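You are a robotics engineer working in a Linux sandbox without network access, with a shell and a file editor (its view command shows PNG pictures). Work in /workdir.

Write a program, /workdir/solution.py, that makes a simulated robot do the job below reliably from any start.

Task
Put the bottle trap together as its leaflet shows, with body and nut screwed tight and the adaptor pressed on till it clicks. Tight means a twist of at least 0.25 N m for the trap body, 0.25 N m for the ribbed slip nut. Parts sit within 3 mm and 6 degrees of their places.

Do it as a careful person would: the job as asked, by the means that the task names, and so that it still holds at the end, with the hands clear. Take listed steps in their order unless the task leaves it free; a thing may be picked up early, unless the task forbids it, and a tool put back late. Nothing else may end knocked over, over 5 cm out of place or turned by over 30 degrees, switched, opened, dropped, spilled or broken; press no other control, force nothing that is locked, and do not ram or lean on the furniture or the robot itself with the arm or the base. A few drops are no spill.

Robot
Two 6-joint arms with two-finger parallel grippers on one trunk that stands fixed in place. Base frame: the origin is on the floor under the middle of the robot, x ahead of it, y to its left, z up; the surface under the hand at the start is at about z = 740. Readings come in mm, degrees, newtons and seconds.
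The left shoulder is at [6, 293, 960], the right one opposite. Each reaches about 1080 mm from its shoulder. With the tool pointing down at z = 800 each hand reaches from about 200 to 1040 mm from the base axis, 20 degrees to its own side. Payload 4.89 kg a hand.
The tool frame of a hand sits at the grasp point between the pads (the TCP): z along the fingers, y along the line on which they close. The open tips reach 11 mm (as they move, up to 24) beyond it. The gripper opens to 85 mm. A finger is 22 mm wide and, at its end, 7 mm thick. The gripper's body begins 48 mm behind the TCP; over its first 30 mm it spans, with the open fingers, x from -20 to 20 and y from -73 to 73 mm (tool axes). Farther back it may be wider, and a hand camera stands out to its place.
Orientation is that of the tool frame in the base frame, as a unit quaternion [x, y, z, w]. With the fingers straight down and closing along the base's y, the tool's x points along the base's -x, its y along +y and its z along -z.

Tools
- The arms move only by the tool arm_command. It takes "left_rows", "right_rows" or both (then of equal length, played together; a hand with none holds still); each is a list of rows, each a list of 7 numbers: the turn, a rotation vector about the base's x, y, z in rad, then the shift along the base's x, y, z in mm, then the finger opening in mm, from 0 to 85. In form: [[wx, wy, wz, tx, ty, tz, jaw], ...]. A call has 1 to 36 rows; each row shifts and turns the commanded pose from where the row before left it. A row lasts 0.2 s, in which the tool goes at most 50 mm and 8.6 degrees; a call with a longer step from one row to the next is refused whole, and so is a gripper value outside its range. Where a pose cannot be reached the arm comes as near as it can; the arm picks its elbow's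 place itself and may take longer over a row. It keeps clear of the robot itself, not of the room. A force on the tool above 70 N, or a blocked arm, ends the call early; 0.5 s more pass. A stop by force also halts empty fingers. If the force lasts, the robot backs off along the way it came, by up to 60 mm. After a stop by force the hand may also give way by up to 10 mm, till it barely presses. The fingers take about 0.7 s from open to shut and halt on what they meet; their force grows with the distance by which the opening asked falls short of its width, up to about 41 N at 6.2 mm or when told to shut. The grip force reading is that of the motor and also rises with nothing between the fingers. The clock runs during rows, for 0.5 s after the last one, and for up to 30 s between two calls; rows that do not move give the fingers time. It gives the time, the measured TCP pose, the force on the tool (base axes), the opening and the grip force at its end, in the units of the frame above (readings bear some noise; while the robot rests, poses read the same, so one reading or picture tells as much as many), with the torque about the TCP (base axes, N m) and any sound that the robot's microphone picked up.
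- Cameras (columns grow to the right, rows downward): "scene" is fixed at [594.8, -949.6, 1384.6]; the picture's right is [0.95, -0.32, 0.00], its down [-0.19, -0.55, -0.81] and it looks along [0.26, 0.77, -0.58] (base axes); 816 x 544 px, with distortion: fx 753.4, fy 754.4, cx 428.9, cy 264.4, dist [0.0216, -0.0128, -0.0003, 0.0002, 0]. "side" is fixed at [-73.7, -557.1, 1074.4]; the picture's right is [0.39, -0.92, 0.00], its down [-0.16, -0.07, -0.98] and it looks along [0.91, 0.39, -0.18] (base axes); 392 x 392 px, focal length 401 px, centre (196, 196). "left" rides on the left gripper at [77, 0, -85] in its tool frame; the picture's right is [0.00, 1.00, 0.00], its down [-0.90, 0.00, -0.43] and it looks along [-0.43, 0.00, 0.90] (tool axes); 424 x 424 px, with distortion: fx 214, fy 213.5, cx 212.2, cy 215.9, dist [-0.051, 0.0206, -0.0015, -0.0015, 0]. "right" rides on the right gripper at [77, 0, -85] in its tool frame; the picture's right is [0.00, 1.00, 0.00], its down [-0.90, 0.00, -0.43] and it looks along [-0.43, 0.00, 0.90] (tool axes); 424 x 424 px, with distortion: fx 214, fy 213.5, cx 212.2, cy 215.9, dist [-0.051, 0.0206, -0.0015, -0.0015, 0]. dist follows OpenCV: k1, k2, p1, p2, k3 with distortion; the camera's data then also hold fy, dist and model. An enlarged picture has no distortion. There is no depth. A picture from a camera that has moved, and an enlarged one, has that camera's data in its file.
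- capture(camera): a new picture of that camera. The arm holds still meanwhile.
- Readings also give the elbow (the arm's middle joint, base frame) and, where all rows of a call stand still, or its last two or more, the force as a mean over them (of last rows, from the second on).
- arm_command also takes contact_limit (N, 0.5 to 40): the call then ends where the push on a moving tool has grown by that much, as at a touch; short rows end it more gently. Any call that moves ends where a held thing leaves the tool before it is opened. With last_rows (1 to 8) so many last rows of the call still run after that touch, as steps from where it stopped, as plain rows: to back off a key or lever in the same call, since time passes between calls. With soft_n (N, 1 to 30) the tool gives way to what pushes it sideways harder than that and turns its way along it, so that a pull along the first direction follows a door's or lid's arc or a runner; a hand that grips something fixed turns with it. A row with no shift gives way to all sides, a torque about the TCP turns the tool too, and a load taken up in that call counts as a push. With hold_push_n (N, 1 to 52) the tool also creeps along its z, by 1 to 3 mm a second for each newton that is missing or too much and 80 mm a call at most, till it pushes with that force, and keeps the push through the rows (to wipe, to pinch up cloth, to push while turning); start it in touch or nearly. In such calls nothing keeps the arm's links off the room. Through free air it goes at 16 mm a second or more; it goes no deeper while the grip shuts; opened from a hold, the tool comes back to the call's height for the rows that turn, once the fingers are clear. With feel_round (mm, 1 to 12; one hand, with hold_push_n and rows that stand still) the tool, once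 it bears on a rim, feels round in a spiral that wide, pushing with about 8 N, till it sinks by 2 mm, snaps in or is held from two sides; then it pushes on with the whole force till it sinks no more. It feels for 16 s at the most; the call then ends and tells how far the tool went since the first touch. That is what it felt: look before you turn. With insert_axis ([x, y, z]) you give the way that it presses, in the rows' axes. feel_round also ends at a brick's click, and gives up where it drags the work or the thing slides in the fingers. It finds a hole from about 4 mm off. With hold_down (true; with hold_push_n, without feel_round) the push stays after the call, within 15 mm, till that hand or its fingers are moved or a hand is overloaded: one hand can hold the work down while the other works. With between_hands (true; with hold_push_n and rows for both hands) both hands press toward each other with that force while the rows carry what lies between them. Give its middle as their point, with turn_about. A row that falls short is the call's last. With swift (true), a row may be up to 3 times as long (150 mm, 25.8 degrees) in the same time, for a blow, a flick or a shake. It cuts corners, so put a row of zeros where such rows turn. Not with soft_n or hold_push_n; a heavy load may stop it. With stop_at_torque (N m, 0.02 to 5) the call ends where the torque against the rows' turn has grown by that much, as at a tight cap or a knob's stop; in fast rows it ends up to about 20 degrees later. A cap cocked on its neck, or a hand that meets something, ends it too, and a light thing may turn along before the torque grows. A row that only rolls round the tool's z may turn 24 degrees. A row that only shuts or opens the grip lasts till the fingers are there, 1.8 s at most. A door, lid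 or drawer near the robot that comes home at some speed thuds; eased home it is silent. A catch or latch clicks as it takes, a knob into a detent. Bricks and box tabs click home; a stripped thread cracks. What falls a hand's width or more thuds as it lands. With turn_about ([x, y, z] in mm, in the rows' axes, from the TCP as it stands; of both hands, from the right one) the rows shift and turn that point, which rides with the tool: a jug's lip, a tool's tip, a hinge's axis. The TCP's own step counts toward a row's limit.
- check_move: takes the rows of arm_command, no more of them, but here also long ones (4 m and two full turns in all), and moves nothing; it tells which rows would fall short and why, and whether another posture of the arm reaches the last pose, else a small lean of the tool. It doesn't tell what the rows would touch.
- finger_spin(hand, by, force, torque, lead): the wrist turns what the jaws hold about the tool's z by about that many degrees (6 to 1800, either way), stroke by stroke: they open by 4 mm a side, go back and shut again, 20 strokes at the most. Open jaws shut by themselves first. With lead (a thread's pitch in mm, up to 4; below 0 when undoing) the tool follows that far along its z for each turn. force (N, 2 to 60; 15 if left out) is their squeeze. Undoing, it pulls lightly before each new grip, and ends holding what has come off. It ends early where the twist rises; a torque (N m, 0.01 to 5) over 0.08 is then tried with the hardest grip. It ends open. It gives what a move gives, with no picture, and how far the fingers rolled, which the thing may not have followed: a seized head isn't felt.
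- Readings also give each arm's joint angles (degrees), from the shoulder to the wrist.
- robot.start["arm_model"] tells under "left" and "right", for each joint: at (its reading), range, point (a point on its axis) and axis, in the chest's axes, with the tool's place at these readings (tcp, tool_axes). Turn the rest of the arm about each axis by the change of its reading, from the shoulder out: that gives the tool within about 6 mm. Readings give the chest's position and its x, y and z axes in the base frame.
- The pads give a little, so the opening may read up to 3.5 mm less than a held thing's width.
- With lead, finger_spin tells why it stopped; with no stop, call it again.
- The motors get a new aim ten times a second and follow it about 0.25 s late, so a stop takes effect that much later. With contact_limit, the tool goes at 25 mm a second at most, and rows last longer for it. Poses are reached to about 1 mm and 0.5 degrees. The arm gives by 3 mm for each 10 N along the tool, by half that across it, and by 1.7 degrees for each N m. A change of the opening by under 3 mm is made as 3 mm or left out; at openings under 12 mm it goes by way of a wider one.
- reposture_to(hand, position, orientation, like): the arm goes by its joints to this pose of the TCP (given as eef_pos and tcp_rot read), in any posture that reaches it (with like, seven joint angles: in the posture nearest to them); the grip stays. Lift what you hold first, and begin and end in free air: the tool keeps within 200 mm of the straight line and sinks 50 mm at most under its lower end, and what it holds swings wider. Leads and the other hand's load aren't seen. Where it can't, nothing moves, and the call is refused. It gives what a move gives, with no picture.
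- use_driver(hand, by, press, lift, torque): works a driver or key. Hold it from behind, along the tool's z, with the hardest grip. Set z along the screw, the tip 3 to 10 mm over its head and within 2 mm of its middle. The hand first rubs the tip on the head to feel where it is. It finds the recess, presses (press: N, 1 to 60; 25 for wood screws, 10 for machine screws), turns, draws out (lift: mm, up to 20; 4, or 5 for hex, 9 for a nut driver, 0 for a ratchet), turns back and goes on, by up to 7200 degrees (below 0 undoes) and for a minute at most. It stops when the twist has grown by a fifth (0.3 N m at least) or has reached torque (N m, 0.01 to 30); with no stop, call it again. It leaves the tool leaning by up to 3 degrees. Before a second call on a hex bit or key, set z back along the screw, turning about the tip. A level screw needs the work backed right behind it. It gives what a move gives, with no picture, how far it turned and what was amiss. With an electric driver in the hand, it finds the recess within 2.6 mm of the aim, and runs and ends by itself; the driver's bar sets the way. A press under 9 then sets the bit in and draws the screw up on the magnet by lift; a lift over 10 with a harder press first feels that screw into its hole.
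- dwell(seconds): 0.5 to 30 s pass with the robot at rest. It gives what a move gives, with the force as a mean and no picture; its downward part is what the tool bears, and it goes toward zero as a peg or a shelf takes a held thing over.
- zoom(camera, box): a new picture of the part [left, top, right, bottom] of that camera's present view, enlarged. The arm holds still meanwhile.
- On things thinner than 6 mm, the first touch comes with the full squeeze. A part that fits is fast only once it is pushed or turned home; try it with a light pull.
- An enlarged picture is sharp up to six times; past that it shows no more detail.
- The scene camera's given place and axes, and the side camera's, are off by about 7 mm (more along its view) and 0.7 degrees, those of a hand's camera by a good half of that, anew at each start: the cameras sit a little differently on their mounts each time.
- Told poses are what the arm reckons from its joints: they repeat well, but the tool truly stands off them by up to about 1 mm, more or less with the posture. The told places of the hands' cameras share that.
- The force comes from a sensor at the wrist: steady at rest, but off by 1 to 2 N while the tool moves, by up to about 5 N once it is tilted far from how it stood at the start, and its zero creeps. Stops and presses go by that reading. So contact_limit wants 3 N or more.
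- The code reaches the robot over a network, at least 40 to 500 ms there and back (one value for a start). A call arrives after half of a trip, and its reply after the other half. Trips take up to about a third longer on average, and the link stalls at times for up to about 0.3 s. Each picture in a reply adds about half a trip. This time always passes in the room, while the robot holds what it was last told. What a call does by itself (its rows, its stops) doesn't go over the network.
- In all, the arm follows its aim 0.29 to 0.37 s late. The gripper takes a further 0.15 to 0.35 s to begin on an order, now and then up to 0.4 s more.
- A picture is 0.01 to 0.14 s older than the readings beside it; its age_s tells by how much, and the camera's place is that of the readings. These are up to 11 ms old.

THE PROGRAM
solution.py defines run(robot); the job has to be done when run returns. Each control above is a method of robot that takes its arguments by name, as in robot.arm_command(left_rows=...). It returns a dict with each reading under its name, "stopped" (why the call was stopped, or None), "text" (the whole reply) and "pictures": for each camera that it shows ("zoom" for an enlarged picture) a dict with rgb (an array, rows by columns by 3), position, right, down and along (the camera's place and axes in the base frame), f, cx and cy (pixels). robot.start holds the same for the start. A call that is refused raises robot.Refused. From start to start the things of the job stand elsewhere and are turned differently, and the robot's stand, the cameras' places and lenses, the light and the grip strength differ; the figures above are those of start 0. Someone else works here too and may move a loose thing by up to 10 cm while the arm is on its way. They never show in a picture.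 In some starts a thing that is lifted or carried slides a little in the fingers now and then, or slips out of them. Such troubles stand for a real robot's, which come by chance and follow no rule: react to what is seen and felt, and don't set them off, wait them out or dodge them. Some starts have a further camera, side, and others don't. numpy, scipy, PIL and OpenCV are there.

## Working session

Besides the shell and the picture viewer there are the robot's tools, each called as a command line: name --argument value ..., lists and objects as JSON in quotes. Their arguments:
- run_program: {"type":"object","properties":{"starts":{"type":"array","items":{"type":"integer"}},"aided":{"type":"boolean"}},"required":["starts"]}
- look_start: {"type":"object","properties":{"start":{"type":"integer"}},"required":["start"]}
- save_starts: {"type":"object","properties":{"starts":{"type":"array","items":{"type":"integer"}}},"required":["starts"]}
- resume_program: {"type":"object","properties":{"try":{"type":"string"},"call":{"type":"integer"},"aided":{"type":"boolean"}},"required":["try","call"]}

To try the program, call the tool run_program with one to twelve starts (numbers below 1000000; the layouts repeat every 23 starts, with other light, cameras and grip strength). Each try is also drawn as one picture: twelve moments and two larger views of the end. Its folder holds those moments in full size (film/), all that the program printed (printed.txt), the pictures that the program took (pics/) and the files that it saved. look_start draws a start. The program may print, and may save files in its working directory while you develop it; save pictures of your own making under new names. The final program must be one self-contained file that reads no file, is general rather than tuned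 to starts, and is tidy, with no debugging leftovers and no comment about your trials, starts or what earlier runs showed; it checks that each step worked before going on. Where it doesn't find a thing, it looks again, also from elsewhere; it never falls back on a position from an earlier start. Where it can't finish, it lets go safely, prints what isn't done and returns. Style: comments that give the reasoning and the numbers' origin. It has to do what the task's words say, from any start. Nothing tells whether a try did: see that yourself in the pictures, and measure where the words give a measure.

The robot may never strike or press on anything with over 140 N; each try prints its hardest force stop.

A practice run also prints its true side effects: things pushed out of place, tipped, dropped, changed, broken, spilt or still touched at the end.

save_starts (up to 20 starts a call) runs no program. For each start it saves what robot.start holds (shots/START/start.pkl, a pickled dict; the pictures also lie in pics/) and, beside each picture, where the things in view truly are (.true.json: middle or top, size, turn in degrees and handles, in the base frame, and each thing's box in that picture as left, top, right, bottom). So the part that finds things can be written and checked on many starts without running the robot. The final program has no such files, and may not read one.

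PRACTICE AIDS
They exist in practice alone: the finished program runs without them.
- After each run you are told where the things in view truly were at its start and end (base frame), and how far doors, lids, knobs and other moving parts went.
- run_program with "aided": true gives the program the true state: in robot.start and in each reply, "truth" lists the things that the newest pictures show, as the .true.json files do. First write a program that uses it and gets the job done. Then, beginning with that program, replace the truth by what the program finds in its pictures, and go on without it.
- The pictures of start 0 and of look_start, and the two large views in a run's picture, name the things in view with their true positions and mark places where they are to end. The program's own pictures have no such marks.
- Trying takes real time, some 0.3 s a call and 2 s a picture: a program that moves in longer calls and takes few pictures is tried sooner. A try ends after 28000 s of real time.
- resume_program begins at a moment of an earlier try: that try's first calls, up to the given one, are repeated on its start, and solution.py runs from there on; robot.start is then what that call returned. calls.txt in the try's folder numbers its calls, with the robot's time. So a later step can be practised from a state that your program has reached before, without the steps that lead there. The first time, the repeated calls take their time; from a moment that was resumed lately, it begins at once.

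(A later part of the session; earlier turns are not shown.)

```bash
cd /workdir && cat dev/src/40_room.py dev/src/60_job.py
```

```text
# ---------------------------------------------------------------------------
# The workplace
# ---------------------------------------------------------------------------

# Measured from the middle of the red mat, with x toward the leaflet and y toward the wall.
MAT_HALF = np.array([184.0, 166.0])
TABLE_FROM, TABLE_TO = np.array([-215.0, -188.0]), np.array([250.0, 232.0])
WALL_Y = 244.0
LEAFLET_FOOT, LEAFLET_TOP = np.array([250.0, 0.0, 0.0]), np.array([404.0, 0.0, 255.0])


def find_mat(pictures):
    """The mat's frame and how well it shows, from its red edge against the green table."""
    cell = 4.0
    xs, ys = np.arange(150, 1300, cell), np.arange(-850, 850, cell)
    points = grid(xs, ys, [TABLE])
    slopes = np.zeros((len(xs), len(ys), 2), np.float32)
    for picture in pictures:
        redness = sample(cv2.GaussianBlur(picture.log, (0, 0), 1.0) @ np.float32([1, -2, 1]),
                         picture.pixels(points).reshape(len(xs), len(ys), 2))
        slope = np.stack(np.gradient(cv2.GaussianBlur(redness, (0, 0), 1.5)), axis=2)
        # The edge gives about 0.1 a cell; stronger colours must not count for more.
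        slopes += slope / (length(slope)[..., None] + 0.05) * picture.shows(points).reshape(len(xs), -1, 1)
    ticks = span(length(MAT_HALF) + 10, cell)
    best = (-np.inf, None)
    for yaw in range(-90, 90):
        R = about("z", yaw)
        inside = (MAT_HALF - np.abs(grid(ticks, ticks) @ R[:2, :2])).min(axis=1).reshape(len(ticks), -1)
        pattern = np.stack(np.gradient(np.clip(inside / cell + 0.5, 0, 1)), axis=2).astype(np.float32)
        scores = cv2.matchTemplate(slopes, pattern / length(pattern).sum(), cv2.TM_CCORR)
        i, j = np.unravel_index(scores.argmax(), scores.shape)
        mat = Frame((xs[i] - ticks[0], ys[j] - ticks[0], TABLE), R)
        # The wall and the leaflet are on the two sides that face away from the robot.
        if (mat.into(np.zeros(3))[:2] < 0).all() and scores[i, j] > best[0]:
            best = (scores[i, j], mat)
    return best


STANDING = np.array([9, 9, 1.0, 0.3, 0.3, 5])  # play of a thing that stands on the table


class Bench:
    """The table with what stands on it."""

    def __init__(self, mat):
        self.mat, self.things = mat, {}

    def others(self, *solids):
        return [(solid, frame) for solid, frame in self.things.items() if solid not in solids]

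    def places(self, step):
        return self.mat.out(grid(*(np.arange(a, b, step) for a, b in zip(TABLE_FROM, TABLE_TO - 10)), [0]))

    def survey(self, pictures, solids, play=STANDING):
        """Look for solids all over the table, enter those that are found and give their sightings."""
        claims = []
        for solid in solids:
            seen = [s for picture in pictures for s in search(picture, solid, self.places(2.0), play, self.others())]
            for sighting in seen:
                group = [s for s in seen if length(s.frame.p - sighting.frame.p) < 20]
                claims.append((length([s.merit for s in group]), max(group, key=lambda s: s.merit), group))
        groups = []
        # One part's circles can pass for another's, so each place goes to its strongest claim.
        for merit, best, group in sorted(claims, key=lambda claim: -claim[0]):
            taken = any(length(frame.p - best.frame.p) < solid.radius + best.solid.radius - 12
                        for solid, frame in self.others())
            if merit > 0.2 and best.solid not in self.things and not taken:
                self.things[best.solid] = best.frame
                groups.append(group)
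        return groups

    def track(self, picture, solid, within=6.0, play=STANDING):
        """The best sighting of a thing close to where it is entered, if there is any."""
        frame = self.things[solid]
        places = frame.p + grid(span(within, 2.0), span(within, 2.0), [0])
        if in_sight(picture, picture.trace(solid, frame, 6.0)[0], self.others(solid)).mean() < 0.3:
            return None
        return next(iter(search(picture, solid, places, play, self.others(solid), [Frame(R=frame.R)], count=2)), None)

    def review(self, picture):
        """Bring the things that a picture shows up to date, and strike out those that are gone."""
        confirmed = []
        for solid, frame in self.others():
            seen = self.track(picture, solid)
            if seen and seen.merit > 0.15:
                self.things[solid] = seen.frame
                confirmed.append(solid)
            elif in_sight(picture, picture.trace(solid, frame, 6.0)[0], self.others(solid)).mean() > 0.75:
                LOG("   gone", solid.name, seen and (seen.merit, seen.support))
                del self.things[solid]
        return confirmed

    def room(self, points):
        """How far points are from the wall and from the leaflet, which leans back on a stand."""
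        local = self.mat.into(points)
        face = np.cross(unit(LEAFLET_TOP - LEAFLET_FOOT), [0, 1, 0])
        leaflet = np.maximum((local - LEAFLET_FOOT) @ face, local[..., 2] - LEAFLET_TOP[2])
        return np.minimum(WALL_Y - local[..., 1], leaflet)

    def clearance(self, arm, pose, gap, target=None, load=None):
        """The room to spare round the arm, the hand and its load; below zero, the pose won't do.

        The fingers may touch the target. Margins: 12 mm to the room, which is known from the
        mat to about 6 mm, and 4 mm to the things, which are known to 2 mm.
        """
        limbs = arm.limbs(pose)
        if limbs is None:
            return -1.0
        low, high = hand_boxes(gap)
        corners = low[:, None] + (high - low)[:, None] * grid([0, 1], [1], [0, 1])
        corners = pose.out(np.concatenate([corners, corners * [1, -1, 1]], axis=1))
        spare = [self.room(limbs).min() - LIMB_RADIUS - 12, limbs[:, 2].min() - TABLE - LIMB_RADIUS - 12,
                 self.room(corners).min() - 12, corners[2:, :, 2].min() - TABLE - 6]
        if load is not None:
            spare.append(self.room(pose.out(load)).min() - 3)
        for solid, frame in self.others():
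            if min(spare) < 0:
                break
            points = frame.out(solid.skin)
            local = pose.into(points)
            folded = np.column_stack([local[:, 0], np.abs(local[:, 1]), local[:, 2]])[:, None]
            first = 3 if solid is target else 0
            spare.append(length(folded - folded.clip(low[first:], high[first:])).min() - 4)
            spare.append(length(points[::5, None] - limbs[-4:]).min() - LIMB_RADIUS - 8)
            if load is not None and solid is not target:
                spare.append(length(local[::2, None] - load[::3]).min() - 6)
        return min(spare)


# ---------------------------------------------------------------------------
# Handling
# ---------------------------------------------------------------------------

class Grip:
    """Where a part is held: between the heights low and high, where it is so wide.

    A ring is held by its wall, so far off its axis.
    """

    def __init__(self, low, high, width, offset=0.0):
        self.low, self.high, self.width, self.offset = low, high, width, offset
        self.opening = width + (11.0 if offset else 16.0)

    def pose(self, spin, lean):
        """The tool in the part's frame. It leans about a point 8 mm up the pads, which are 22 wide."""
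        R = about("z", spin) @ about("y", 180 + lean)
        if abs(lean) > 60:
            height = (self.low + self.high) / 2
        else:
            height = self.low + 8 * np.cos(np.radians(lean)) + 11 * abs(np.sin(np.radians(lean)))
        return Frame(height * UP + self.offset * R[:, 1] - (tip_depth(self.width) - 8) * R[:, 2], R)


# The rings stand out 3.5 mm under the fingertips, so that they are over their
# neck before the inner finger meets its rim.
GRIPS = {BOWL: Grip(43, 56, 52), SIEVE: Grip(55, 70, 17), SEAL: Grip(3.5, 7, 5, 27), BODY: Grip(65, 80, 40),
         TUBE: Grip(68, 90, 32), WASHER: Grip(3.5, 7, 6, 16), NUT: Grip(6, 21, 50), ADAPTOR: Grip(19, 36, 49.5)}

# The height of each part's foot above the bowl's in the finished trap.
SEATS = {BOWL: 0.0, SIEVE: 4.0, SEAL: 33.8, BODY: 41.0, TUBE: 99.0, WASHER: 121.0, NUT: 110.5, ADAPTOR: 172.7}


def joined(parts):
    """The trap as far as it is built from these parts, to be held by the topmost that is fast."""
    trap = Solid("trap", *[(shape, place + SEATS[part] * UP) for part in parts for shape, place in part.pieces])
    handle = [part for part in (BOWL, BODY, NUT) if part in parts][-1]
    grip = GRIPS[handle]
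    GRIPS[trap] = Grip(grip.low + SEATS[handle], grip.high + SEATS[handle], grip.width)
    return trap


class Handler:
    """Finds things on the bench, picks them up and sets them down."""

    def __init__(self, robot):
        self.robot = robot
        self.scene = Picture(robot.start["pictures"]["scene"])
        self.bench = Bench(find_mat([Picture(robot.start["pictures"][name]) for name in ("scene", "left", "right")])[1])
        self.things = self.bench.things
        self.arm, self.idle = sorted((Arm(robot, side) for side in ("left", "right")),
                                     key=lambda arm: length(arm.base - self.bench.mat.p))
        self.expected = list(PARTS)  # what should be somewhere on the table
        self.held = self.in_hand = None

    # Getting about

    @property
    def load(self):
        return self.in_hand.out(self.held.skin) if self.held else None

    @property
    def skyline(self):
        """A height clear of everything, wherever somebody may have put it meanwhile."""
        return TABLE + max(TUBE.height, *(solid.height for solid in self.expected if solid is not self.held)) + 14

    def home(self, roll, height):
        return self.arm.posed([*self.bench.mat.out([-50, -30, 0])[:2], height], roll)

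    def spare(self, stations, gap, target=None, load=None):
        """The least clearance on the way through some stations."""
        least = np.inf
        for a, b in zip(stations, stations[1:]):
            for pose in self.arm.between(a, b, 25.0, 15.0)[::-1]:
                least = min(least, self.bench.clearance(self.arm, pose, gap, target, load))
                if least < 0:
                    return least
        return least

    def travel(self, goal):
        """Go up, across above the skyline and down; by way of the table's middle if need be."""
        arm, load = self.arm, self.load
        lowest = np.array([[0, 0, tip_depth(0)]]) if load is None else load

        def raised(pose, way):
            return pose + way * max(0.0, self.skyline - pose.out(lowest)[:, 2].min()) / max(way[2], 0.3)

        for detour in (False, True):
            for ways in ((UP, UP), (-arm.pose.z, -goal.z), (UP, -goal.z), (-arm.pose.z, UP)):
                a, b = raised(arm.pose, ways[0]), raised(goal, ways[1])
                middle = [raised(self.home(arm.roll(end), end.p[2]), UP) for end in (a, b) if detour]
                stations = [arm.pose, a, *middle, b, goal]
                stations = [n for m, n in zip(stations, stations[1:]) if length(m.p - n.p) + np.abs(m.R - n.R).max() > 1e-3]
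                if self.spare([arm.pose, *stations], max(arm.gap, arm.opening), load=load) >= 0:
                    return arm.move(*stations)
        raise Setback("the arm has no clear way")

    def withdraw(self):
        """Back the empty hand out along its fingers till it is above the skyline."""
        arm = self.arm
        for way in (-arm.pose.z, unit(UP + 0.3 * unit((arm.base - arm.pose.p) * [1, 1, 0]))):
            rise = self.skyline + tip_depth(0) - arm.pose.p[2]
            goal = arm.pose + way * rise / max(way[2], 0.5)
            if rise > 1 and arm.limbs(goal) is not None:
                return arm.move(goal, step=25.0)

    # Finding things

    def overviews(self, height, rolls):
        self.arm.opening = 85.0
        for roll in rolls:
            self.travel(self.home(roll, height))
            yield self.arm.picture()

    def settle_in(self):
        """Park the other arm, find the parts and calibrate the hand's camera on them."""
        arm, idle, bench = self.arm, self.idle, self.bench
        high = TABLE + 360
        idle.move(idle.pose + UP * (high - idle.pose.p[2]), idle.posed([330, 0.36 * idle.base[1], high], 0))
        pictures = list(self.overviews(TABLE + 215, (0, -110, 110)))
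        bench.mat = find_mat(pictures)[1]
        afloat = STANDING * [1, 1, 9, 1, 1, 1]
        groups = bench.survey(pictures, self.expected, afloat)
        LOG("survey", [(g[0].solid.name, len(g), round(float(max(s.merit for s in g)), 2)) for g in groups])
        # Close views of one part from three sides fix the camera where it counts, near the fingers.
        for solid in sorted(self.things, key=lambda solid: length(self.things[solid].p - self.home(0, TABLE).p)):
            close = []
            for roll in (120, 0, -120):
                pose = arm.posed([*self.things[solid].p[:2], self.skyline + tip_depth(0)], roll)
                if bench.clearance(arm, pose, arm.gap) < 0:
                    break
                self.travel(pose)
                seen = bench.track(arm.picture(surround(solid, self.things[solid], 10)), solid, 20.0, afloat)
                if not seen or seen.merit < 0.25:
                    break
                close.append(seen)
            else:
                arm.calibrate(groups + [close])
                return self.find_lost()
        raise Setback("no part shows well enough to calibrate the hand's camera")

    def lost(self):
        return [solid for solid in self.expected if solid not in self.things and solid is not self.held]

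    def further_views(self):
        yield from self.overviews(TABLE + 270, [np.clip(self.arm.roll(self.arm.pose), -120, 120)])
        self.scene.camera += self.bench.mat.p - find_mat([self.scene])[1].p
        box = self.scene.box(self.bench.places(50.0) + 30 * UP)
        yield Picture(self.robot.zoom(camera="scene", box=box)["pictures"]["zoom"], self.scene.camera)
        yield from self.overviews(TABLE + 240, (-150, -50, 50, 150))

    def find_lost(self):
        """Look from more and more places for whatever is not where it was."""
        pictures = []
        for picture in self.further_views() if self.lost() else ():
            pictures.append(picture)
            LOG("   seeking", [solid.name for solid in self.lost()])
            self.bench.survey(pictures[-2:], self.lost())
            if not self.lost():
                break

    def glance(self):
        """Check the things in the hand camera's view; gives those that are where they were."""
        picture = self.arm.picture()
        confirmed = self.bench.review(picture)
        self.bench.survey([picture], self.lost())
        return confirmed

    def where(self, solid):
        if solid not in self.things:
            self.find_lost()
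        if solid not in self.things:
            raise Setback(f"the {solid.name} is nowhere to be seen")
        return self.things[solid]

    # Picking up

    def approach(self, solid, pose):
        """The pose from which to look before gripping, and one with the tips just short of the part."""
        frame = self.things[solid]
        near = pose + pose.z * (pose.into(frame.out(solid.skin))[:, 2].min() - tip_depth(0) - 6)
        rise = max(20.0, TABLE + TUBE.height + 12 - near.at(tip_depth(0))[2])
        return near + pose.z * rise / min(pose.z[2], -0.7), near

    def best_grip(self, solid, leans, useful=lambda pose: True):
        """The tool's pose for the handiest grip with the first of the leans that allows any."""
        arm, grip, frame = self.arm, GRIPS[solid], self.where(solid)
        for lean in leans:
            options = []
            for spin, signed in grid(range(0, 360, 15), sorted({lean, -lean})):
                pose = frame @ grip.pose(spin, signed)
                if pose.z[2] < -0.45 and self.bench.clearance(arm, pose, grip.opening, solid) >= 0:
                    spare = self.spare([pose, self.approach(solid, pose)[0]], grip.opening, solid)
                    if spare >= 0 and abs(arm.roll(pose)) < ROLL_LIMIT - 6:
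                        spare = min(spare, self.bench.clearance(arm, pose, grip.opening, solid))
                        options.append((abs(arm.roll(pose) - arm.roll(arm.pose)) / 20 - min(spare, 20), pose))
            for _, pose in sorted(options, key=lambda option: option[0]):
                if useful(pose):
                    return pose
        return None

    def pick(self, solid, pose):
        arm, grip, planned = self.arm, GRIPS[solid], self.things[solid]
        arm.opening = grip.opening
        self.travel(self.approach(solid, pose)[0])
        if solid not in self.glance() or self.lost():
            if self.things.get(solid) is planned:
                del self.things[solid]
            raise Setback("something has been moved")
        pose += (self.things[solid].at(grip.low) - planned.at(grip.low)) * [1, 1, 0]
        if self.spare([arm.pose, pose], grip.opening, solid) < -2:
            raise Setback(f"the way to the {solid.name} is not clear")
        arm.move(self.approach(solid, pose)[1], step=25.0)
        if grip.offset:
            # A ring leaves no room for error in height, so that is taken from a touch on the table.
            arm.feel(pose + pose.z * (grip.low + 2), step=2.0)
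            LOG("   table at", arm.pose.p[2] - pose.p[2] + grip.low)
            short = arm.pose.p[2] > pose.p[2] - 1
            arm.shift(UP * grip.low)
        else:
            short = arm.feel(pose) and length(arm.pose.p - pose.p) > 3
        if short:
            del self.things[solid]
            raise Setback(f"the fingers met something on their way to the {solid.name}")
        arm.fingers(0.0)
        LOG("picked", solid.name, pose.into(arm.pose.p), "lean", angle(pose.z, -UP), "roll", arm.roll(pose), S=arm)
        self.held, self.in_hand = solid, arm.pose.inverse() @ self.things.pop(solid)
        self.check_hold()
        arm.move(arm.pose + 15 * UP, step=8.0)

    def check_hold(self):
        width = GRIPS[self.held].width
        if not max(width - 5, 2.0) < self.arm.gap < width + 3:
            raise Setback(f"the {self.held.name} is not between the fingers as it should be")

    def measure_held(self, picture=None):
        """See how the load sits in the fingers, in which it may have slid or swivelled."""
        self.check_hold()
        tool, solid, grip = self.arm.pose, self.held, GRIPS[self.held]
        frame, pivot = tool @ self.in_hand, (grip.low + grip.high) / 2
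        picture = picture or self.arm.picture(surround(solid, frame, 8))
        swivels = [rotation(np.radians(a) * tool.y) @ frame.R for a in span(24, 4.0)]
        places = frame.at(pivot) + grid(span(8, 1.5), span(2, 1.5), np.arange(-4.5, 13, 1.5)) @ tool.R.T
        found = search(picture, solid, places, np.array([3, 3, 3, 5, 5, 5]), turns=[
            Frame(-pivot * R[:, 2], R) for R in swivels], count=3, step=1.5, pivot=pivot)
        found.append(Sighting(picture, solid, frame, np.array([2, 2, 2, 3, 3, 5]), pivot=pivot))
        seen = max(found, key=lambda sighting: sighting.merit)
        LOG("   held", solid.name, "merit", seen.merit, seen.support, seen.shown, "moved", (seen.frame.p - frame.p) @ tool.R, "axis", np.degrees(seen.frame.z @ tool.R)[:2], V=(picture, seen))
        if seen.merit < 0.15:
            raise Setback(f"the {solid.name} does not show in the fingers")
        self.in_hand = tool.inverse() @ seen.frame

    # Setting down

    def holding_at(self, point, spin=0.0, height=0.0):
        """The tool's pose with the load upright and the point of its axis at that height in a place."""
        tool = self.arm.pose
        R = about("z", spin) @ swing(tool.R @ self.in_hand.z, UP) @ tool.R
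        return Frame(point - R @ self.in_hand.at(height), R)

    def let_go(self, opening=None):
        self.arm.fingers(opening or min(85.0, max(self.arm.gap + 10, GRIPS[self.held].opening)))
        self.held = None

    def workable(self, p):
        """Whether the hand can turn right round over a place, and reach the finished trap's top."""
        local = self.bench.mat.into(p)[:2]
        return ((local > TABLE_FROM + 40).all() and self.bench.room(p + 200 * UP) > 118
                and all(Bench(self.bench.mat).clearance(self.arm, self.arm.posed(p + height * UP, 0), 60) >= 0
                        for height in (120, 260)))

    def free_spots(self, solid):
        """Workable places for a thing, the best first: roomy, and then close to where it is."""
        spots = np.array([p for p in self.bench.places(15.0) if self.workable(p)])
        now = self.things[solid].p if solid in self.things else self.arm.pose.p

        def reach(thing):
            return BODY.reach if thing is self.expected[0] else thing.reach

        room = np.min([length((spots - frame.at(other.height / 2))[:, :2]) - reach(other) - reach(solid)
                       for other, frame in self.bench.others(solid)] + [np.full(len(spots), 45.0)], axis=0)
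        # A place well inside the workable ones stays workable if the thing is nudged.
        inside = (length(spots[:, None] - spots) < 35).sum(axis=1)
        return spots[np.argsort(length(spots - now) / 30 - room - inside)]

    def set_down(self):
        """Stand the load upright on a free spot."""
        arm, solid = self.arm, self.held
        self.measure_held()
        for spot in self.free_spots(solid)[:40]:
            poses = [self.holding_at(spot, spin) for spin in range(0, 360, 20)]
            for pose in sorted(poses, key=lambda pose: abs(arm.roll(pose) - arm.roll(arm.pose)) + 2 * angle(pose.z, arm.pose.z)):
                way = [pose + 110 * UP, pose, pose + -100 * pose.z]
                if self.spare(way, GRIPS[solid].opening) >= 3 and self.spare(way[1::-1], arm.gap, load=self.load) >= 3:
                    self.travel(pose + 25 * UP)
                    self.measure_held()
                    arm.move(self.holding_at(spot + 8 * UP))
                    arm.feel(self.holding_at(spot - (0.5 if GRIPS[solid].offset else 3) * UP), step=2.0)
                    frame = arm.pose @ self.in_hand
                    LOG("set down", solid.name, frame.p, frame.tilt, S=arm)
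                    self.let_go()
                    self.things[solid] = Frame([*frame.p[:2], TABLE], swing(frame.z, UP) @ frame.R)
                    return self.withdraw()
        raise Setback(f"there is no place to set the {solid.name} down")

    def rehome(self, solid):
        """Move a thing to a free spot; if it cannot be got at, move its nearest neighbour instead."""
        place = self.where(solid).p
        for thing in sorted(self.things, key=lambda thing: length(self.things[thing].p - place))[:3]:
            pose = self.best_grip(thing, (0, 8, 16, 24, 32, 40, 48, 56))
            if pose:
                self.pick(thing, pose)
                return self.set_down()
        raise Setback(f"the {solid.name} is out of the hand's reach")


def surround(solid, frame, margin):
    """Points that enclose a placed solid with a margin."""
    return (frame.out(solid.skin[::4])[:, None] + margin * np.vstack([np.eye(3), -np.eye(3)])).reshape(-1, 3)
```

```bash
cd /workdir && cat dev/src/70_assembly.py dev/build.sh dev/devlog.py dev/lib.py dev/mont.py
```

```text
# ---------------------------------------------------------------------------
# The job
# ---------------------------------------------------------------------------

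MATES = {SIEVE: BOWL, SEAL: BOWL, BODY: BOWL, TUBE: BODY, WASHER: TUBE, NUT: TUBE, ADAPTOR: TUBE}
# How far above its seat a part comes to rest when it is merely set on: on the start of
# its thread, or on the bead that it has to click over.
PROUD = {BODY: 6.0, NUT: 4.5, ADAPTOR: 14.0}
# The face on which the fingertips can press a part down: its height, and the opening for it.
FACES = {SEAL: (7, 54.0), BODY: (63, 44.0), WASHER: (7, 34.5), NUT: (23, 36.0), ADAPTOR: (36, 38.0)}
PITCH = 2.5


class Assembler(Handler):
    """Builds the trap up from the bowl, in the leaflet's order."""

    def __init__(self, robot):
        super().__init__(robot)
        self.built = [BOWL]

    @property
    def trap(self):
        return self.expected[0]

    def fetch(self, part):
        """Get the part into the fingers, held straight, with the trap where it can be worked on."""
        for _ in range(5):
            place = self.where(self.trap).p
            if not self.workable(place):
                self.rehome(self.trap)
            elif part is BODY and length(self.where(TUBE).p - place) < BODY.reach + TUBE.radius + 8:
                self.rehome(TUBE)  # It is tall enough for the outlet to sweep it over.
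            else:
                pose = self.best_grip(part, [0])
                if pose:
                    return self.pick(part, pose)
                self.rehome(part)
        raise Setback(f"the {part.name} cannot be gripped straight")

    def measure_trap(self, picture, mate):
        """Update the trap's place and give the middle of one part's rim. Only the tube sits loosely."""
        seen = self.bench.track(picture, self.trap, 8.0)
        LOG("   trap", seen and (seen.merit, seen.support, seen.shown, seen.frame.p - self.things[self.trap].p), V=(picture, seen))
        if not seen or seen.merit < 0.15:
            del self.things[self.trap]
            return None
        self.things[self.trap] = seen.frame
        others = [(part, seen.frame + SEATS[part] * UP) for part in self.built if part is not mate]
        lean = 2.0 if mate is TUBE else 0.3
        rim = Sighting(picture, mate, seen.frame + SEATS[mate] * UP, np.array([0.7, 0.7, 0.7, lean, lean, 1]), others)
        LOG("   rim", mate.name, rim.support, rim.frame.at(mate.height) - seen.frame.p, rim.frame.tilt, V=(picture, rim))
        return rim.frame.at(mate.height)

    def sight(self, part):
        """Carry the part to beside the trap, with the camera right over it, and find the rim there."""
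        arm, mate = self.arm, MATES[part]
        for _ in range(3):
            trap = self.things[self.trap]
            options = []
            for spin in range(0, 360, 15):
                over = self.holding_at([*trap.p[:2], self.skyline + 1], spin)
                beside = over + unit(over.x * [1, 1, 0]) * -80
                down = self.holding_at(trap.at(SEATS[mate] + mate.height if GRIPS[part].offset else SEATS[part]), spin)
                spare = min(self.bench.clearance(arm, pose, GRIPS[part].opening) for pose in (beside, over))
                if spare >= 0 and abs(arm.roll(over)) < ROLL_LIMIT - 10 and arm.limbs(down) is not None:
                    options.append((abs(arm.roll(over) - arm.roll(arm.pose)), beside))
            if not options:
                break
            self.travel(min(options, key=lambda option: option[0])[1])
            picture = arm.picture(surround(self.trap, trap, 6))
            rim = self.measure_trap(picture, mate)
            if rim is not None:
                return rim
            self.glance()
            if self.trap not in self.things or not self.workable(self.things[self.trap].p):
                break
        raise Setback("the trap has been moved")

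    def line_up(self, point, height):
        """Bring a point of the load's axis to a place, making up for where the arm falls short."""
        arm = self.arm
        for _ in range(4):
            miss = point - (arm.pose @ self.in_hand).at(height)
            LOG("   miss", miss, (arm.pose @ self.in_hand).tilt)
            if (arm.pose @ self.in_hand).tilt > 1:
                arm.move(self.holding_at(point, height=height))
            elif length(miss[:2]) > 0.3:
                arm.move(arm.pose + miss)
            else:
                return

    def put_on(self, part):
        arm, grip = self.arm, GRIPS[part]
        rim = self.sight(part)
        trap = self.things[self.trap]
        self.measure_held()
        # The nut is wide inside up to its top, and only the hole there fits the tube closely.
        mouth = 20.0 if part is NUT else 0.0
        arm.move(self.holding_at([*rim[:2], self.skyline]), self.holding_at(rim + 5 * UP, height=mouth), step=20.0)
        self.measure_held()
        self.line_up(rim + 3 * UP, mouth)
        if grip.offset:
            arm.feel(arm.pose + -(3 + grip.low + 2) * UP, step=1.5, limit=4.0)
            proud = (arm.pose @ self.in_hand).p[2] - (rim[2] - 3)
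        else:
            rest = trap.at(SEATS[part] + PROUD.get(part, 0.0))
            if not arm.feel(arm.pose + -8 * UP, step=2.0, limit=6.0):
                arm.feel(self.holding_at(trap.at(SEATS[part] - 2)), limit=6.0)
            proud = (arm.pose @ self.in_hand).p[2] - rest[2]
        LOG("put", part.name, "proud", proud, (arm.pose @ self.in_hand).p - trap.p, S=arm)
        if proud > 2.5:
            arm.move(arm.pose + UP * (self.skyline - (arm.pose @ self.in_hand).p[2]), step=10.0)
            raise Setback(f"the {part.name} caught on its way down")
        self.let_go(grip.width + 8)

    def touch_face(self, part):
        """Set the fingertips on a part that is on the trap; gives how far it is above its seat."""
        arm, (face, opening) = self.arm, FACES[part]
        seated = self.things[self.trap].at(SEATS[part] + face + tip_depth(opening))
        arm.feel(arm.posed(seated - 3 * UP, arm.roll(arm.pose)), step=3.0)
        return arm.pose.p[2] - seated[2]

    def over_face(self, part, proud):
        arm, (face, opening) = self.arm, FACES[part]
        above = self.things[self.trap].at(SEATS[part] + proud + face + tip_depth(opening) + 5)
        arm.move(arm.posed(above, arm.roll(arm.pose)), step=15.0)
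        arm.fingers(opening)

    def screw(self, part):
        arm = self.arm
        self.over_face(part, PROUD[part] + 1)
        for stroke, force in enumerate((20, 56, 20, 20, 56)):
            arm.spin(ROLL_LIMIT - 3 - arm.roll(arm.pose))
            zero, twist = arm.push, arm.twist
            proud = self.touch_face(part)
            LOG("touch", proud, S=arm)
            arm.bear(zero + force)
            LOG("  pressed", S=arm)
            for a in (160, 160) if stroke < 4 else (15, 15, 15):
                arm.spin(-a, step=a / 8, sink=PITCH * a / 360)
                LOG("  turned", arm.twist - twist, S=arm)
            arm.shift(UP * ((arm.push - zero) / STIFFNESS + 4), step=8.0)
            LOG("  up", T=(self.robot, part.name, "bowl"))

    def click(self, part):
        arm = self.arm
        self.over_face(part, PROUD[part] + 3)
        LOG("touch", self.touch_face(part), S=arm)
        for k in range(9):
            arm.shift(-3 * UP, 1.5)
            LOG("  push", S=arm)
            if arm.push > 40:
                break

    def inspect(self, part):
        self.withdraw()
        picture = self.arm.picture(surround(self.trap, self.things[self.trap], 10))
        LOG("after", part.name, T=(self.robot, part.name, MATES[part].name))

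    def add(self, part):
        if self.held is not part:
            self.fetch(part)
        self.put_on(part)
        if part in (BODY, NUT):
            self.screw(part)
        if part is ADAPTOR:
            self.click(part)
        self.inspect(part)
        self.built.append(part)
        self.expected.remove(part)
        frame = self.things.pop(self.trap)
        self.expected[0] = joined(self.built)
        self.things[self.trap] = frame

    def recover(self):
        if self.held and self.arm.gap < 2:
            self.held = None
        if not self.held:
            self.withdraw()
            self.find_lost()

    def build(self):
        self.settle_in()
        for part in PARTS[1:]:
            for attempt in range(4):
                try:
                    self.add(part)
                    break
                except Setback as trouble:
                    LOG("SETBACK", trouble, S=self.arm, T=(self.robot, part.name))
                    self.recover()
            else:
                return


def run(robot):
    Assembler(robot).build()
#!/bin/bash
# build.sh dev [extra.py] | final
cd /workdir/dev
if [ "$1" = final ]; then cat src/*.py | grep -v '^ *LOG(' > ../solution.py; else cat src/*.py $2 devlog.py > ../solution.py; fi
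python -c "import ast;ast.parse(open('/workdir/solution.py').read())"; wc -l ../solution.py; date

import pickle as _pk, time as _time, traceback as _tb
np.set_printoptions(precision=2, suppress=True, linewidth=250)
_N = [0, 0]
def _fmt(x):
    if isinstance(x, (float, np.floating)): return '%.2f' % x
    if isinstance(x, tuple): return '(' + ' '.join(map(_fmt, x)) + ')'
    return ' '.join(str(x).split())
def LOG(*a, S=None, V=None, T=None):
    t = (' ' if str(a[0]).startswith(' ') else '') + ' '.join(map(_fmt, a))
    if S is not None and hasattr(S, 'reply'):
        r = S.reply
        t += ' | #%d t%.0f z%.1f F%s Tz%.2f g%.1f/%.0f %s %s' % (_N[1], r['time_s'], S.pose.p[2], S.readings['force'], S.twist, S.gap, S.readings['gripper_force'], (r['stopped'] or '').split('):')[-1][:28], {k: v for k, v in r.items() if not k.startswith(('left', 'right', 'chest', 'stopped')) and k not in ('text', 'truth', 'pictures', 'time_s', 'arm_model')} or '')
    if V is not None and V[1]:
        _N[0] += 1; p, s = V; t += ' v%d' % _N[0]
        _pk.dump(dict(rgb=(np.exp(p.log) - 20).round().clip(0, 255).astype('u1'), f=p.f, c=p.centre, cam=(p.camera.p, p.camera.R), name=s.solid.name, n=len(s.solid.pieces), frame=(s.frame.p, s.frame.R), tool=(_J[0].arm.pose.p, _J[0].arm.pose.R), gap=_J[0].arm.gap), open('v%d.pkl' % _N[0], 'wb'))
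    if T is not None and 'truth' in T[0].start:
        for x in T[0].capture(camera=_J[0].arm.side).get('truth') or []:
            if x['name'].split()[-1] in T[1:]: t += ' {%s %s y%s t%s %s}' % (x['name'].split()[-1], x['centre'][:2], x.get('yaw'), x.get('tilt'), x.get('foot_top_z'))
    with open('log.txt', 'a') as f: print(t.replace('.0,', ',').replace('.0]', ']'), file=f)
_J = [None]
_init = Handler.__init__
def _i(self, robot): _J[0] = self; _init(self, robot)
Handler.__init__ = _i
class _Count:
    def __init__(s, r): s._r = r
    def __getattr__(s, k):
        v = getattr(s._r, k)
        if k in ('arm_command', 'capture', 'zoom', 'dwell', 'check_move'):
            def f(**kw):
                _N[1] += 1
                return v(**kw)
            return f
        return v
_run = run
def run(robot):
    try: _run(_Count(robot))
    except Exception: LOG('CRASH', _tb.format_exc()[-900:]); raise
    LOG('cpu', _time.process_time())
import glob,sys,time,pickle,os
os.environ['OPENBLAS_NUM_THREADS']='1'
from common import load,loadpic,tframe
for _f in sorted(glob.glob('/workdir/dev/src/*.py')): exec(compile(open(_f).read(),_f,'exec'))
LOG=lambda *a,**k:None
np.set_printoptions(precision=2,suppress=True,linewidth=200)
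BY={p.name:p for p in PARTS}
def truths(th):
    o={}
    for k,t in th.items():
        n=k.split()[-1]
        if n in BY:
            f=Frame(t['centre'][:2]+[TABLE],about('z',t['yaw']))
            o[BY[n]]=f+(-14.2*f.x if n=='body' else 0)
    return o
def overlay(pic,items,W=600,crop=True,sp=2):
    im=(np.exp(pic.log)-20).clip(0,255)[:,:,::-1]
    qs=[]
    for s,f in items:
        P,q,n=pic.trace(s,f,sp);qs.append((q,in_sight(pic,P,[x for x in items if x[0] is not s])))
    if crop and qs: a=np.vstack([q for q,_ in qs]);lo=a.min(0)-10;hi=a.max(0)+10
    else: lo=np.zeros(2);hi=pic.size
    k=W/(hi-lo).max();m=(lo+hi)/2
    im=cv2.warpAffine(im,np.array([[k,0,W/2-k*m[0]],[0,k,W/2-k*m[1]]]),(W,W),flags=cv2.INTER_CUBIC).clip(0,255)
    im=(255*(im/255.)**.65).astype(np.uint8)
    for q,ok in qs:
        for (u,v),o in zip(((q-m)*k+W/2).clip(-99,W+99),ok): cv2.circle(im,(int(u*16),int(v*16)),10,(0,255,255) if o else (0,0,255),-1,cv2.LINE_AA,4)
    return im
def sheet(ims,cols,out='/workdir/dev/m1.png'):
    ims=list(ims)
    while len(ims)%cols: ims.append(ims[0]*0)
    cv2.imwrite(out,np.vstack([np.hstack(ims[k:k+cols]) for k in range(0,len(ims),cols)]))
class Fake:
    def __init__(s,start): s.start=start
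def boxes_on(im,pic,pose,gap,k=1,n=7):
    for j,(lo,hi) in enumerate(zip(*hand_boxes(gap))):
        if j>=n: break
        for m in (1,-1):
            C=grid(*zip(lo,hi));q=pic.pixels(pose.out(C*[1,m,1]))*k
            for a in range(8):
                for b in (1,2,4):
                    if not a&b and not(lo[1]<0 and b!=2 and not a&2): cv2.line(im,tuple(q[a].astype(int)),tuple(q[a|b].astype(int)),[(0,255,255),(255,0,255),(0,255,0)][j%3],1,cv2.LINE_AA)
    return im
import sys,cv2,numpy as np,os
# usage: mont.py out cols width files...
out,cols,w=sys.argv[1],int(sys.argv[2]),int(sys.argv[3])
ims=[]
for f in sys.argv[4:]:
    i=cv2.imread(f); i=cv2.resize(i,(w,int(round(i.shape[0]*w/i.shape[1]))),interpolation=cv2.INTER_AREA if w<i.shape[1] else cv2.INTER_CUBIC)
    cv2.putText(i,os.path.basename(f)[:-4],(4,14),0,0.45,(0,255,255),1); ims.append(i)
h=max(i.shape[0] for i in ims)
ims=[np.pad(i,((0,h-i.shape[0]),(0,0),(0,0))) for i in ims]
while len(ims)%cols: ims.append(np.zeros_like(ims[0]))
cv2.imwrite(out,np.vstack([np.hstack(ims[k:k+cols]) for k in range(0,len(ims),cols)]))
```

```bash
cd /workdir && cut -c1-200 runs/016_start10/log.txt | head -120; ls runs/016_start10 | head -50
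```

```text
survey [('nut', 3, 0.45), ('body', 3, 0.41), ('tube', 3, 0.4), ('bowl', 3, 0.36), ('washer', 3, 0.36), ('seal', 3, 0.31), ('sieve', 3, 0.33), ('adaptor', 3, 0.22)]
mount [-0.12 5.55 4.56 0.35 -0.29 -0.1 ] 6.71 [-18.4 32.87 21.2 36.37 -11.03 21.26 -27.75 -24.26 20.14]
picked sieve [ 0.08 -0.03 -0.17] lean 0.01 roll -120.49 | #18 t54 z820.9 F[-0.8, 0.1, 0.5] Tz0.02 g16.8/29  
 trap (0.30 0.36 1.00 [-4.37 -6.11 -0.45]) v1
 rim bowl 0.37 [-0.04 0.05 55.88] 0.04 v2
 held sieve merit 0.58 0.62 0.80 moved [-0.11 0.17 0.19] axis [0.48 0.17] v3
 held sieve merit 0.58 0.61 0.79 moved [-0.04 -0.06 0.21] axis [0.43 0.22] v4
 miss [ 0.07 -0.47 -2.35] 0.12
 miss [0.37 0.73 0.85] 0.12
 miss [-0.03 -0.27 -0.15] 0.12
put sieve proud -2.27 [0.78 0.22 1.73] | #28 t71 z828.9 F[-0.5, -0.3, -0.1] Tz0.02 g16.8/28  
after sieve {bowl [797, -414] y-71.0 t0 [740, 796]} {sieve [797, -414] y115.0 t0 [744, 814]}
 table at -0.13
picked seal [ 0.37 -0.39 0.43] lean 0.02 roll -124.44 | #38 t87 z767.6 F[-0.5, -0.9, -0.3] Tz0.02 g5.7/27  
 trap (0.15 0.32 1.00 [ 1.11 0.16 -0.23]) v5
 rim bowl 0.32 [-0.06 0.11 55.9 ] 0.12 v6
 held seal merit 0.37 0.59 0.55 moved [ 0.47 -0.6 -1.99] axis [1.05 2.45] v7
 held seal merit 0.39 0.61 0.55 moved [-0.04 -0.06 -0.15] axis [1.35 2.62] v8
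 miss [ 0.24 -0.3 -2.29] 0.29
 miss [ 0.34 0. -0.69] 0.29
 miss [-0.36 0.5 0.31] 0.29
 miss [ 0.24 -0.2 0.31] 0.29
put seal proud -1.81 [-0.4 0.11 51.09] | #49 t103 z824.6 F[-0.9, -0.4, 0] Tz0.02 g5.7/26  
after seal {bowl [797, -414] y-71.0 t0 [740, 796]} {seal [797, -414] y22.0 t0 [774, 781]}
picked body [-0.15 0.03 -0.63] lean 0.07 roll -124.73 | #58 t118 z829.9 F[-0.8, -0.1, 0.3] Tz0.02 g39.9/29  
 trap (0.25 0.37 1.00 [-0.79 0.81 -1.06]) v9
 rim bowl 0.45 [-0.15 -0.2 55.81] 0.10 v10
 held body merit 0.24 0.62 0.85 moved [0.44 0.3 0.68] axis [ 0.1 -0.2] v11
 held body merit 0.47 0.59 0.86 moved [ 0.07 -0. -0.11] axis [ 0.1 -0.21] v12
 miss [-1.26 0.04 -1.86] 0.35
 miss [ 0.24 0.54 -0.76] 0.35
 miss [-0.16 -0.56 0.54] 0.35
 miss [ 0.34 0.54 -0.16] 0.35
put body proud -5.03 [-0.09 0.66 41.97] | #70 t136 z877.1 F[-1.3, 0, 1] Tz0.01 g39.6/28  the force on the tool chang 
touch 0.49 | #75 t147 z872.2 F[-1.6, -0.3, 0.7] Tz0.02 g44.1/1  the force on the tool chang 
 pressed | #76 t149 z871.7 F[-4.2, 0, 18.3] Tz0.02 g45.3/4  
 turned 0.03 | #77 t152 z870.3 F[-2.2, 3.3, 16.7] Tz0.03 g45.3/4  
 turned -0.01 | #78 t156 z869.2 F[0.6, 0.3, 17] Tz-0.01 g44.7/3  
 up {bowl [797, -413] y-75.0 t0 [740, 796]} {body [793, -427] y-104.0 t0 [784, 864]}
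touch -2.11 | #82 t163 z869.6 F[-1.1, -0.6, 2.2] Tz0.00 g43.5/0  
 pressed | #84 t168 z867.5 F[-7.7, -0.9, 54.9] Tz0.01 g51.9/18  
 turned 0.04 | #85 t171 z866.4 F[-1.4, 0.9, 51.8] Tz0.03 g51.6/17  
 turned 0.02 | #86 t174 z864.9 F[-3.9, 0.7, 52.2] Tz0.01 g51.6/17  
 up {bowl [798, -412] y-77.0 t0 [740, 796]} {body [804, -425] y-64.0 t0 [782, 862]}
touch -3.31 | #90 t182 z868.4 F[-0.7, 0, 0.2] Tz-0.01 g44.4/0  
 pressed | #92 t185 z866.3 F[-4.8, -0.8, 20.7] Tz0.01 g46.5/5  
 turned 0.08 | #93 t188 z865.5 F[-0.1, -1.7, 19.5] Tz0.06 g46.5/5  
 turned 0.10 | #94 t191 z865.3 F[-1.9, 0.3, 22.1] Tz0.08 g46.8/5  
 up {bowl [798, -411] y59.0 t0 [740, 796]} {body [811, -417] y-23.0 t0 [781, 861]}
touch -2.81 | #98 t199 z868.9 F[-0.4, -0.3, -0.8] Tz-0.01 g43.5/0  
 pressed | #100 t202 z864.6 F[-5, -1.4, 17.8] Tz-0.12 g45.9/4  
 turned 0.00 | #101 t205 z854.1 F[-1.3, -0.1, 0.4] Tz0.00 g43.5/0  
 turned 0.01 | #102 t208 z853.6 F[-1, -0.1, 0.4] Tz0.01 g44.1/0  
 up {bowl [779, -385] y-142.0 t90 [738, 802]} {body [757, -335] y38.0 t90 [728, 805]}
touch -3.21 | #106 t216 z868.5 F[-0.9, 0.4, -0.6] Tz0.01 g44.1/0  
 pressed | #110 t227 z761.8 F[-6.5, 1.8, 21] Tz-0.02 g45.6/4  
 turned 0.27 | #111 t230 z761.7 F[1.5, -2.8, 17.3] Tz0.27 g45.3/3  
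 turned 0.27 | #112 t233 z761.5 F[-1.3, -4.9, 17.9] Tz0.27 g45.6/3  
 turned 0.28 | #113 t236 z761.2 F[-2.4, -3.4, 18] Tz0.28 g46.5/4  
 up {bowl [754, -376] y-169.0 t90 [738, 802]} {body [758, -322] y11.0 t90 [728, 805]}
after body {bowl [754, -376] y-169.0 t90 [738, 802]} {body [758, -322] y11.0 t90 [728, 805]}
SETBACK the arm has no clear way | #118 t240 z868.9 F[-0.9, -0.2, 0] Tz0.00 g44.1/0   {tube [876, -376] y-144.0 t0 [740, 830]}
 gone trap (0.01 0.06)
SETBACK something has been moved | #122 t246 z880.2 F[-0.5, -0.2, 0.4] Tz0.01 g48.0/0   {tube [876, -376] y-144.0 t0 [740, 830]}
 seeking ['trap']
 seeking ['trap']
 seeking ['trap']
 seeking ['trap']
 seeking ['trap']
 seeking ['trap']
 seeking ['trap']
 seeking ['trap']
 seeking ['trap']
 seeking ['trap']
 seeking ['trap']
 seeking ['trap']
SETBACK the trap is nowhere to be seen | #147 t345 z980.0 F[-1.5, -0.7, 0] Tz0.00 g84.9/0   {tube [876, -376] y-144.0 t0 [740, 830]}
 seeking ['trap']
 seeking ['trap']
 seeking ['trap']
 seeking ['trap']
 seeking ['trap']
 seeking ['trap']
 seeking ['trap']
 seeking ['trap']
 seeking ['trap']
 seeking ['trap']
 seeking ['trap']
 seeking ['trap']
SETBACK the trap is nowhere to be seen | #172 t445 z980.3 F[-1.3, 0, 0.5] Tz0.00 g84.9/0   {tube [876, -376] y-144.0 t0 [740, 830]}
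 seeking ['trap']
 seeking ['trap']
 seeking ['trap']
 seeking ['trap']
 seeking ['trap']
 seeking ['trap']
cpu 141.54
calls.txt
film
film.png
log.txt
pics
printed.txt
solution.py
v1.pkl
v10.pkl
v11.pkl
v12.pkl
v2.pkl
v3.pkl
v4.pkl
v5.pkl
v6.pkl
v7.pkl
v8.pkl
v9.pkl
```

```bash
cd /workdir && head -24 runs/016_start10/calls.txt | cut -c1-220; ls runs/016_start10/pics | head -20; cat runs/016_start10/pics/*zoom.json | head -c 900; df -h . | tail -1; cat dev/t_cal.py
```

```text
1 3.6 s arm_command
2 6.8 s arm_command
3 7.1 s capture
4 11.4 s arm_command
5 11.7 s capture
6 19.0 s arm_command
7 19.3 s capture
8 33.3 s arm_command
9 33.7 s zoom
10 38.7 s arm_command
11 39.0 s zoom
12 43.7 s arm_command
13 44.0 s zoom
14 47.1 s arm_command
15 47.5 s capture
16 49.3 s arm_command
17 51.6 s arm_command
18 53.6 s arm_command
19 55.1 s arm_command
20 58.3 s arm_command
21 58.6 s zoom
22 59.1 s zoom
23 61.7 s arm_command
24 62.0 s zoom
000_left.json
000_left.png
000_right.json
000_right.png
000_scene.json
000_scene.png
000_side.json
000_side.png
004_right.json
004_right.png
006_right.json
006_right.png
009_right.json
009_right.png
012_zoom.json
012_zoom.png
015_zoom.json
015_zoom.png
018_zoom.json
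018_zoom.png
{"position": [768.5, -287.7, 952.0], "right": [-0.8167, -0.5771, -0.0023], "down": [-0.5211, 0.7356, 0.4329], "along": [-0.2482, 0.3547, -0.9015], "f": 978.7, "cx": 217.1, "cy": 308.3, "age_s": 0.014}{"position": [647.6, -232.0, 952.8], "right": [-0.0976, 0.9952, -0.0052], "down": [0.8958, 0.0901, 0.4353], "along": [0.4336, 0.0378, -0.9003], "f": 980.5, "cx": 198.6, "cy": 320.3, "age_s": 0.037}{"position": [756.8, -154.7, 953.0], "right": [0.9068, -0.4216, 0.0027], "down": [-0.3818, -0.8186, 0.4289], "along": [-0.1787, -0.39, -0.9033], "f": 957.8, "cx": 212.5, "cy": 315.3, "age_s": 0.046}{"position": [797.3, -409.8, 1008.2], "right": [0.7036, -0.7106, -0.0024], "down": [-0.6404, -0.6356, 0.431], "along": [-0.3078, -0.3018, -0.9024], "f": 875.0, "cx": 203.2, "cy": 682.4, "age_s": 0.014}{"position": [797.2, -409.8, 1008.3], "right": [0.7036, -0.7106, -0.0024], "down": [-0.6404, -0.6357, 0./dev/vda        252G  1.9G   80G   3% /
from lib import *
for s in (10,9,2):
  out,st,side=pickle.load(open(f'../runs/015_start{s}/e1.pkl','rb'));T=truths({t['name']:t for o in out for t in o[5]})
  arm=Arm(Fake(st),side);t=time.time()
  views=lambda tag:[arm.view(o[1],Frame(o[2],o[3]),o[4]) for o in out if o[0].split()[0]==tag]
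  b=Bench(find_mat(views('over'))[1]);LOOSE=np.array([9,9,9,.3,.3,5])
  S=b.survey(views('over'),PARTS,LOOSE);print(s,time.time()-t,{p.name:[round(float(x.merit),2) for x in S if x.solid is p] for p in PARTS})
  for it in range(3):
    e=arm.calibrate(S);d=arm.told_mount.inverse()@arm.mount
    S=[x for pic in views('over') for p,f in b.things.items() for x in search(pic,p,np.array([*f.p[:2],TABLE])+grid(span(14,2),span(14,2),[0]),LOOSE,b.others(p),count=3)[:1] if x.merit>.15]
    for x in S: b.things[x.solid]=x.frame
    p=BY[[o[0] for o in out if o[0][:5]=='close'][0][6:]]
    C=[search(pic,p,T[p].p+grid(span(6,2),span(6,2),[0]),LOOSE,b.others(p),count=2)[0] for pic in views('close')]
    print('  ',round(e,2),d.p,np.degrees(Rotation.from_matrix(d.R).as_rotvec()),'close',*[c.frame.p-T[p].p for c in C],[round(float(c.merit),2) for c in C])
  print(np.array([x.frame.p-T[x.solid].p for x in S]).T.round(1))
  # pixel convention: zoom against whole view
  for a,z in zip(views('over'),views('overzoom')):
    k=z.f/a.f;M=np.array([[k,0,z.centre[0]-k*a.centre[0]],[0,k,z.centre[1]-k*a.centre[1]]])
    w=cv2.warpAffine(a.log[:,:,1],M,(424,424),flags=cv2.INTER_CUBIC)
    print('   shift',k,cv2.findTransformECC(z.log[:,:,1].copy(),w,np.eye(2,3,dtype='f4'),cv2.MOTION_TRANSLATION)[1][:,2],end='')
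  print()
```

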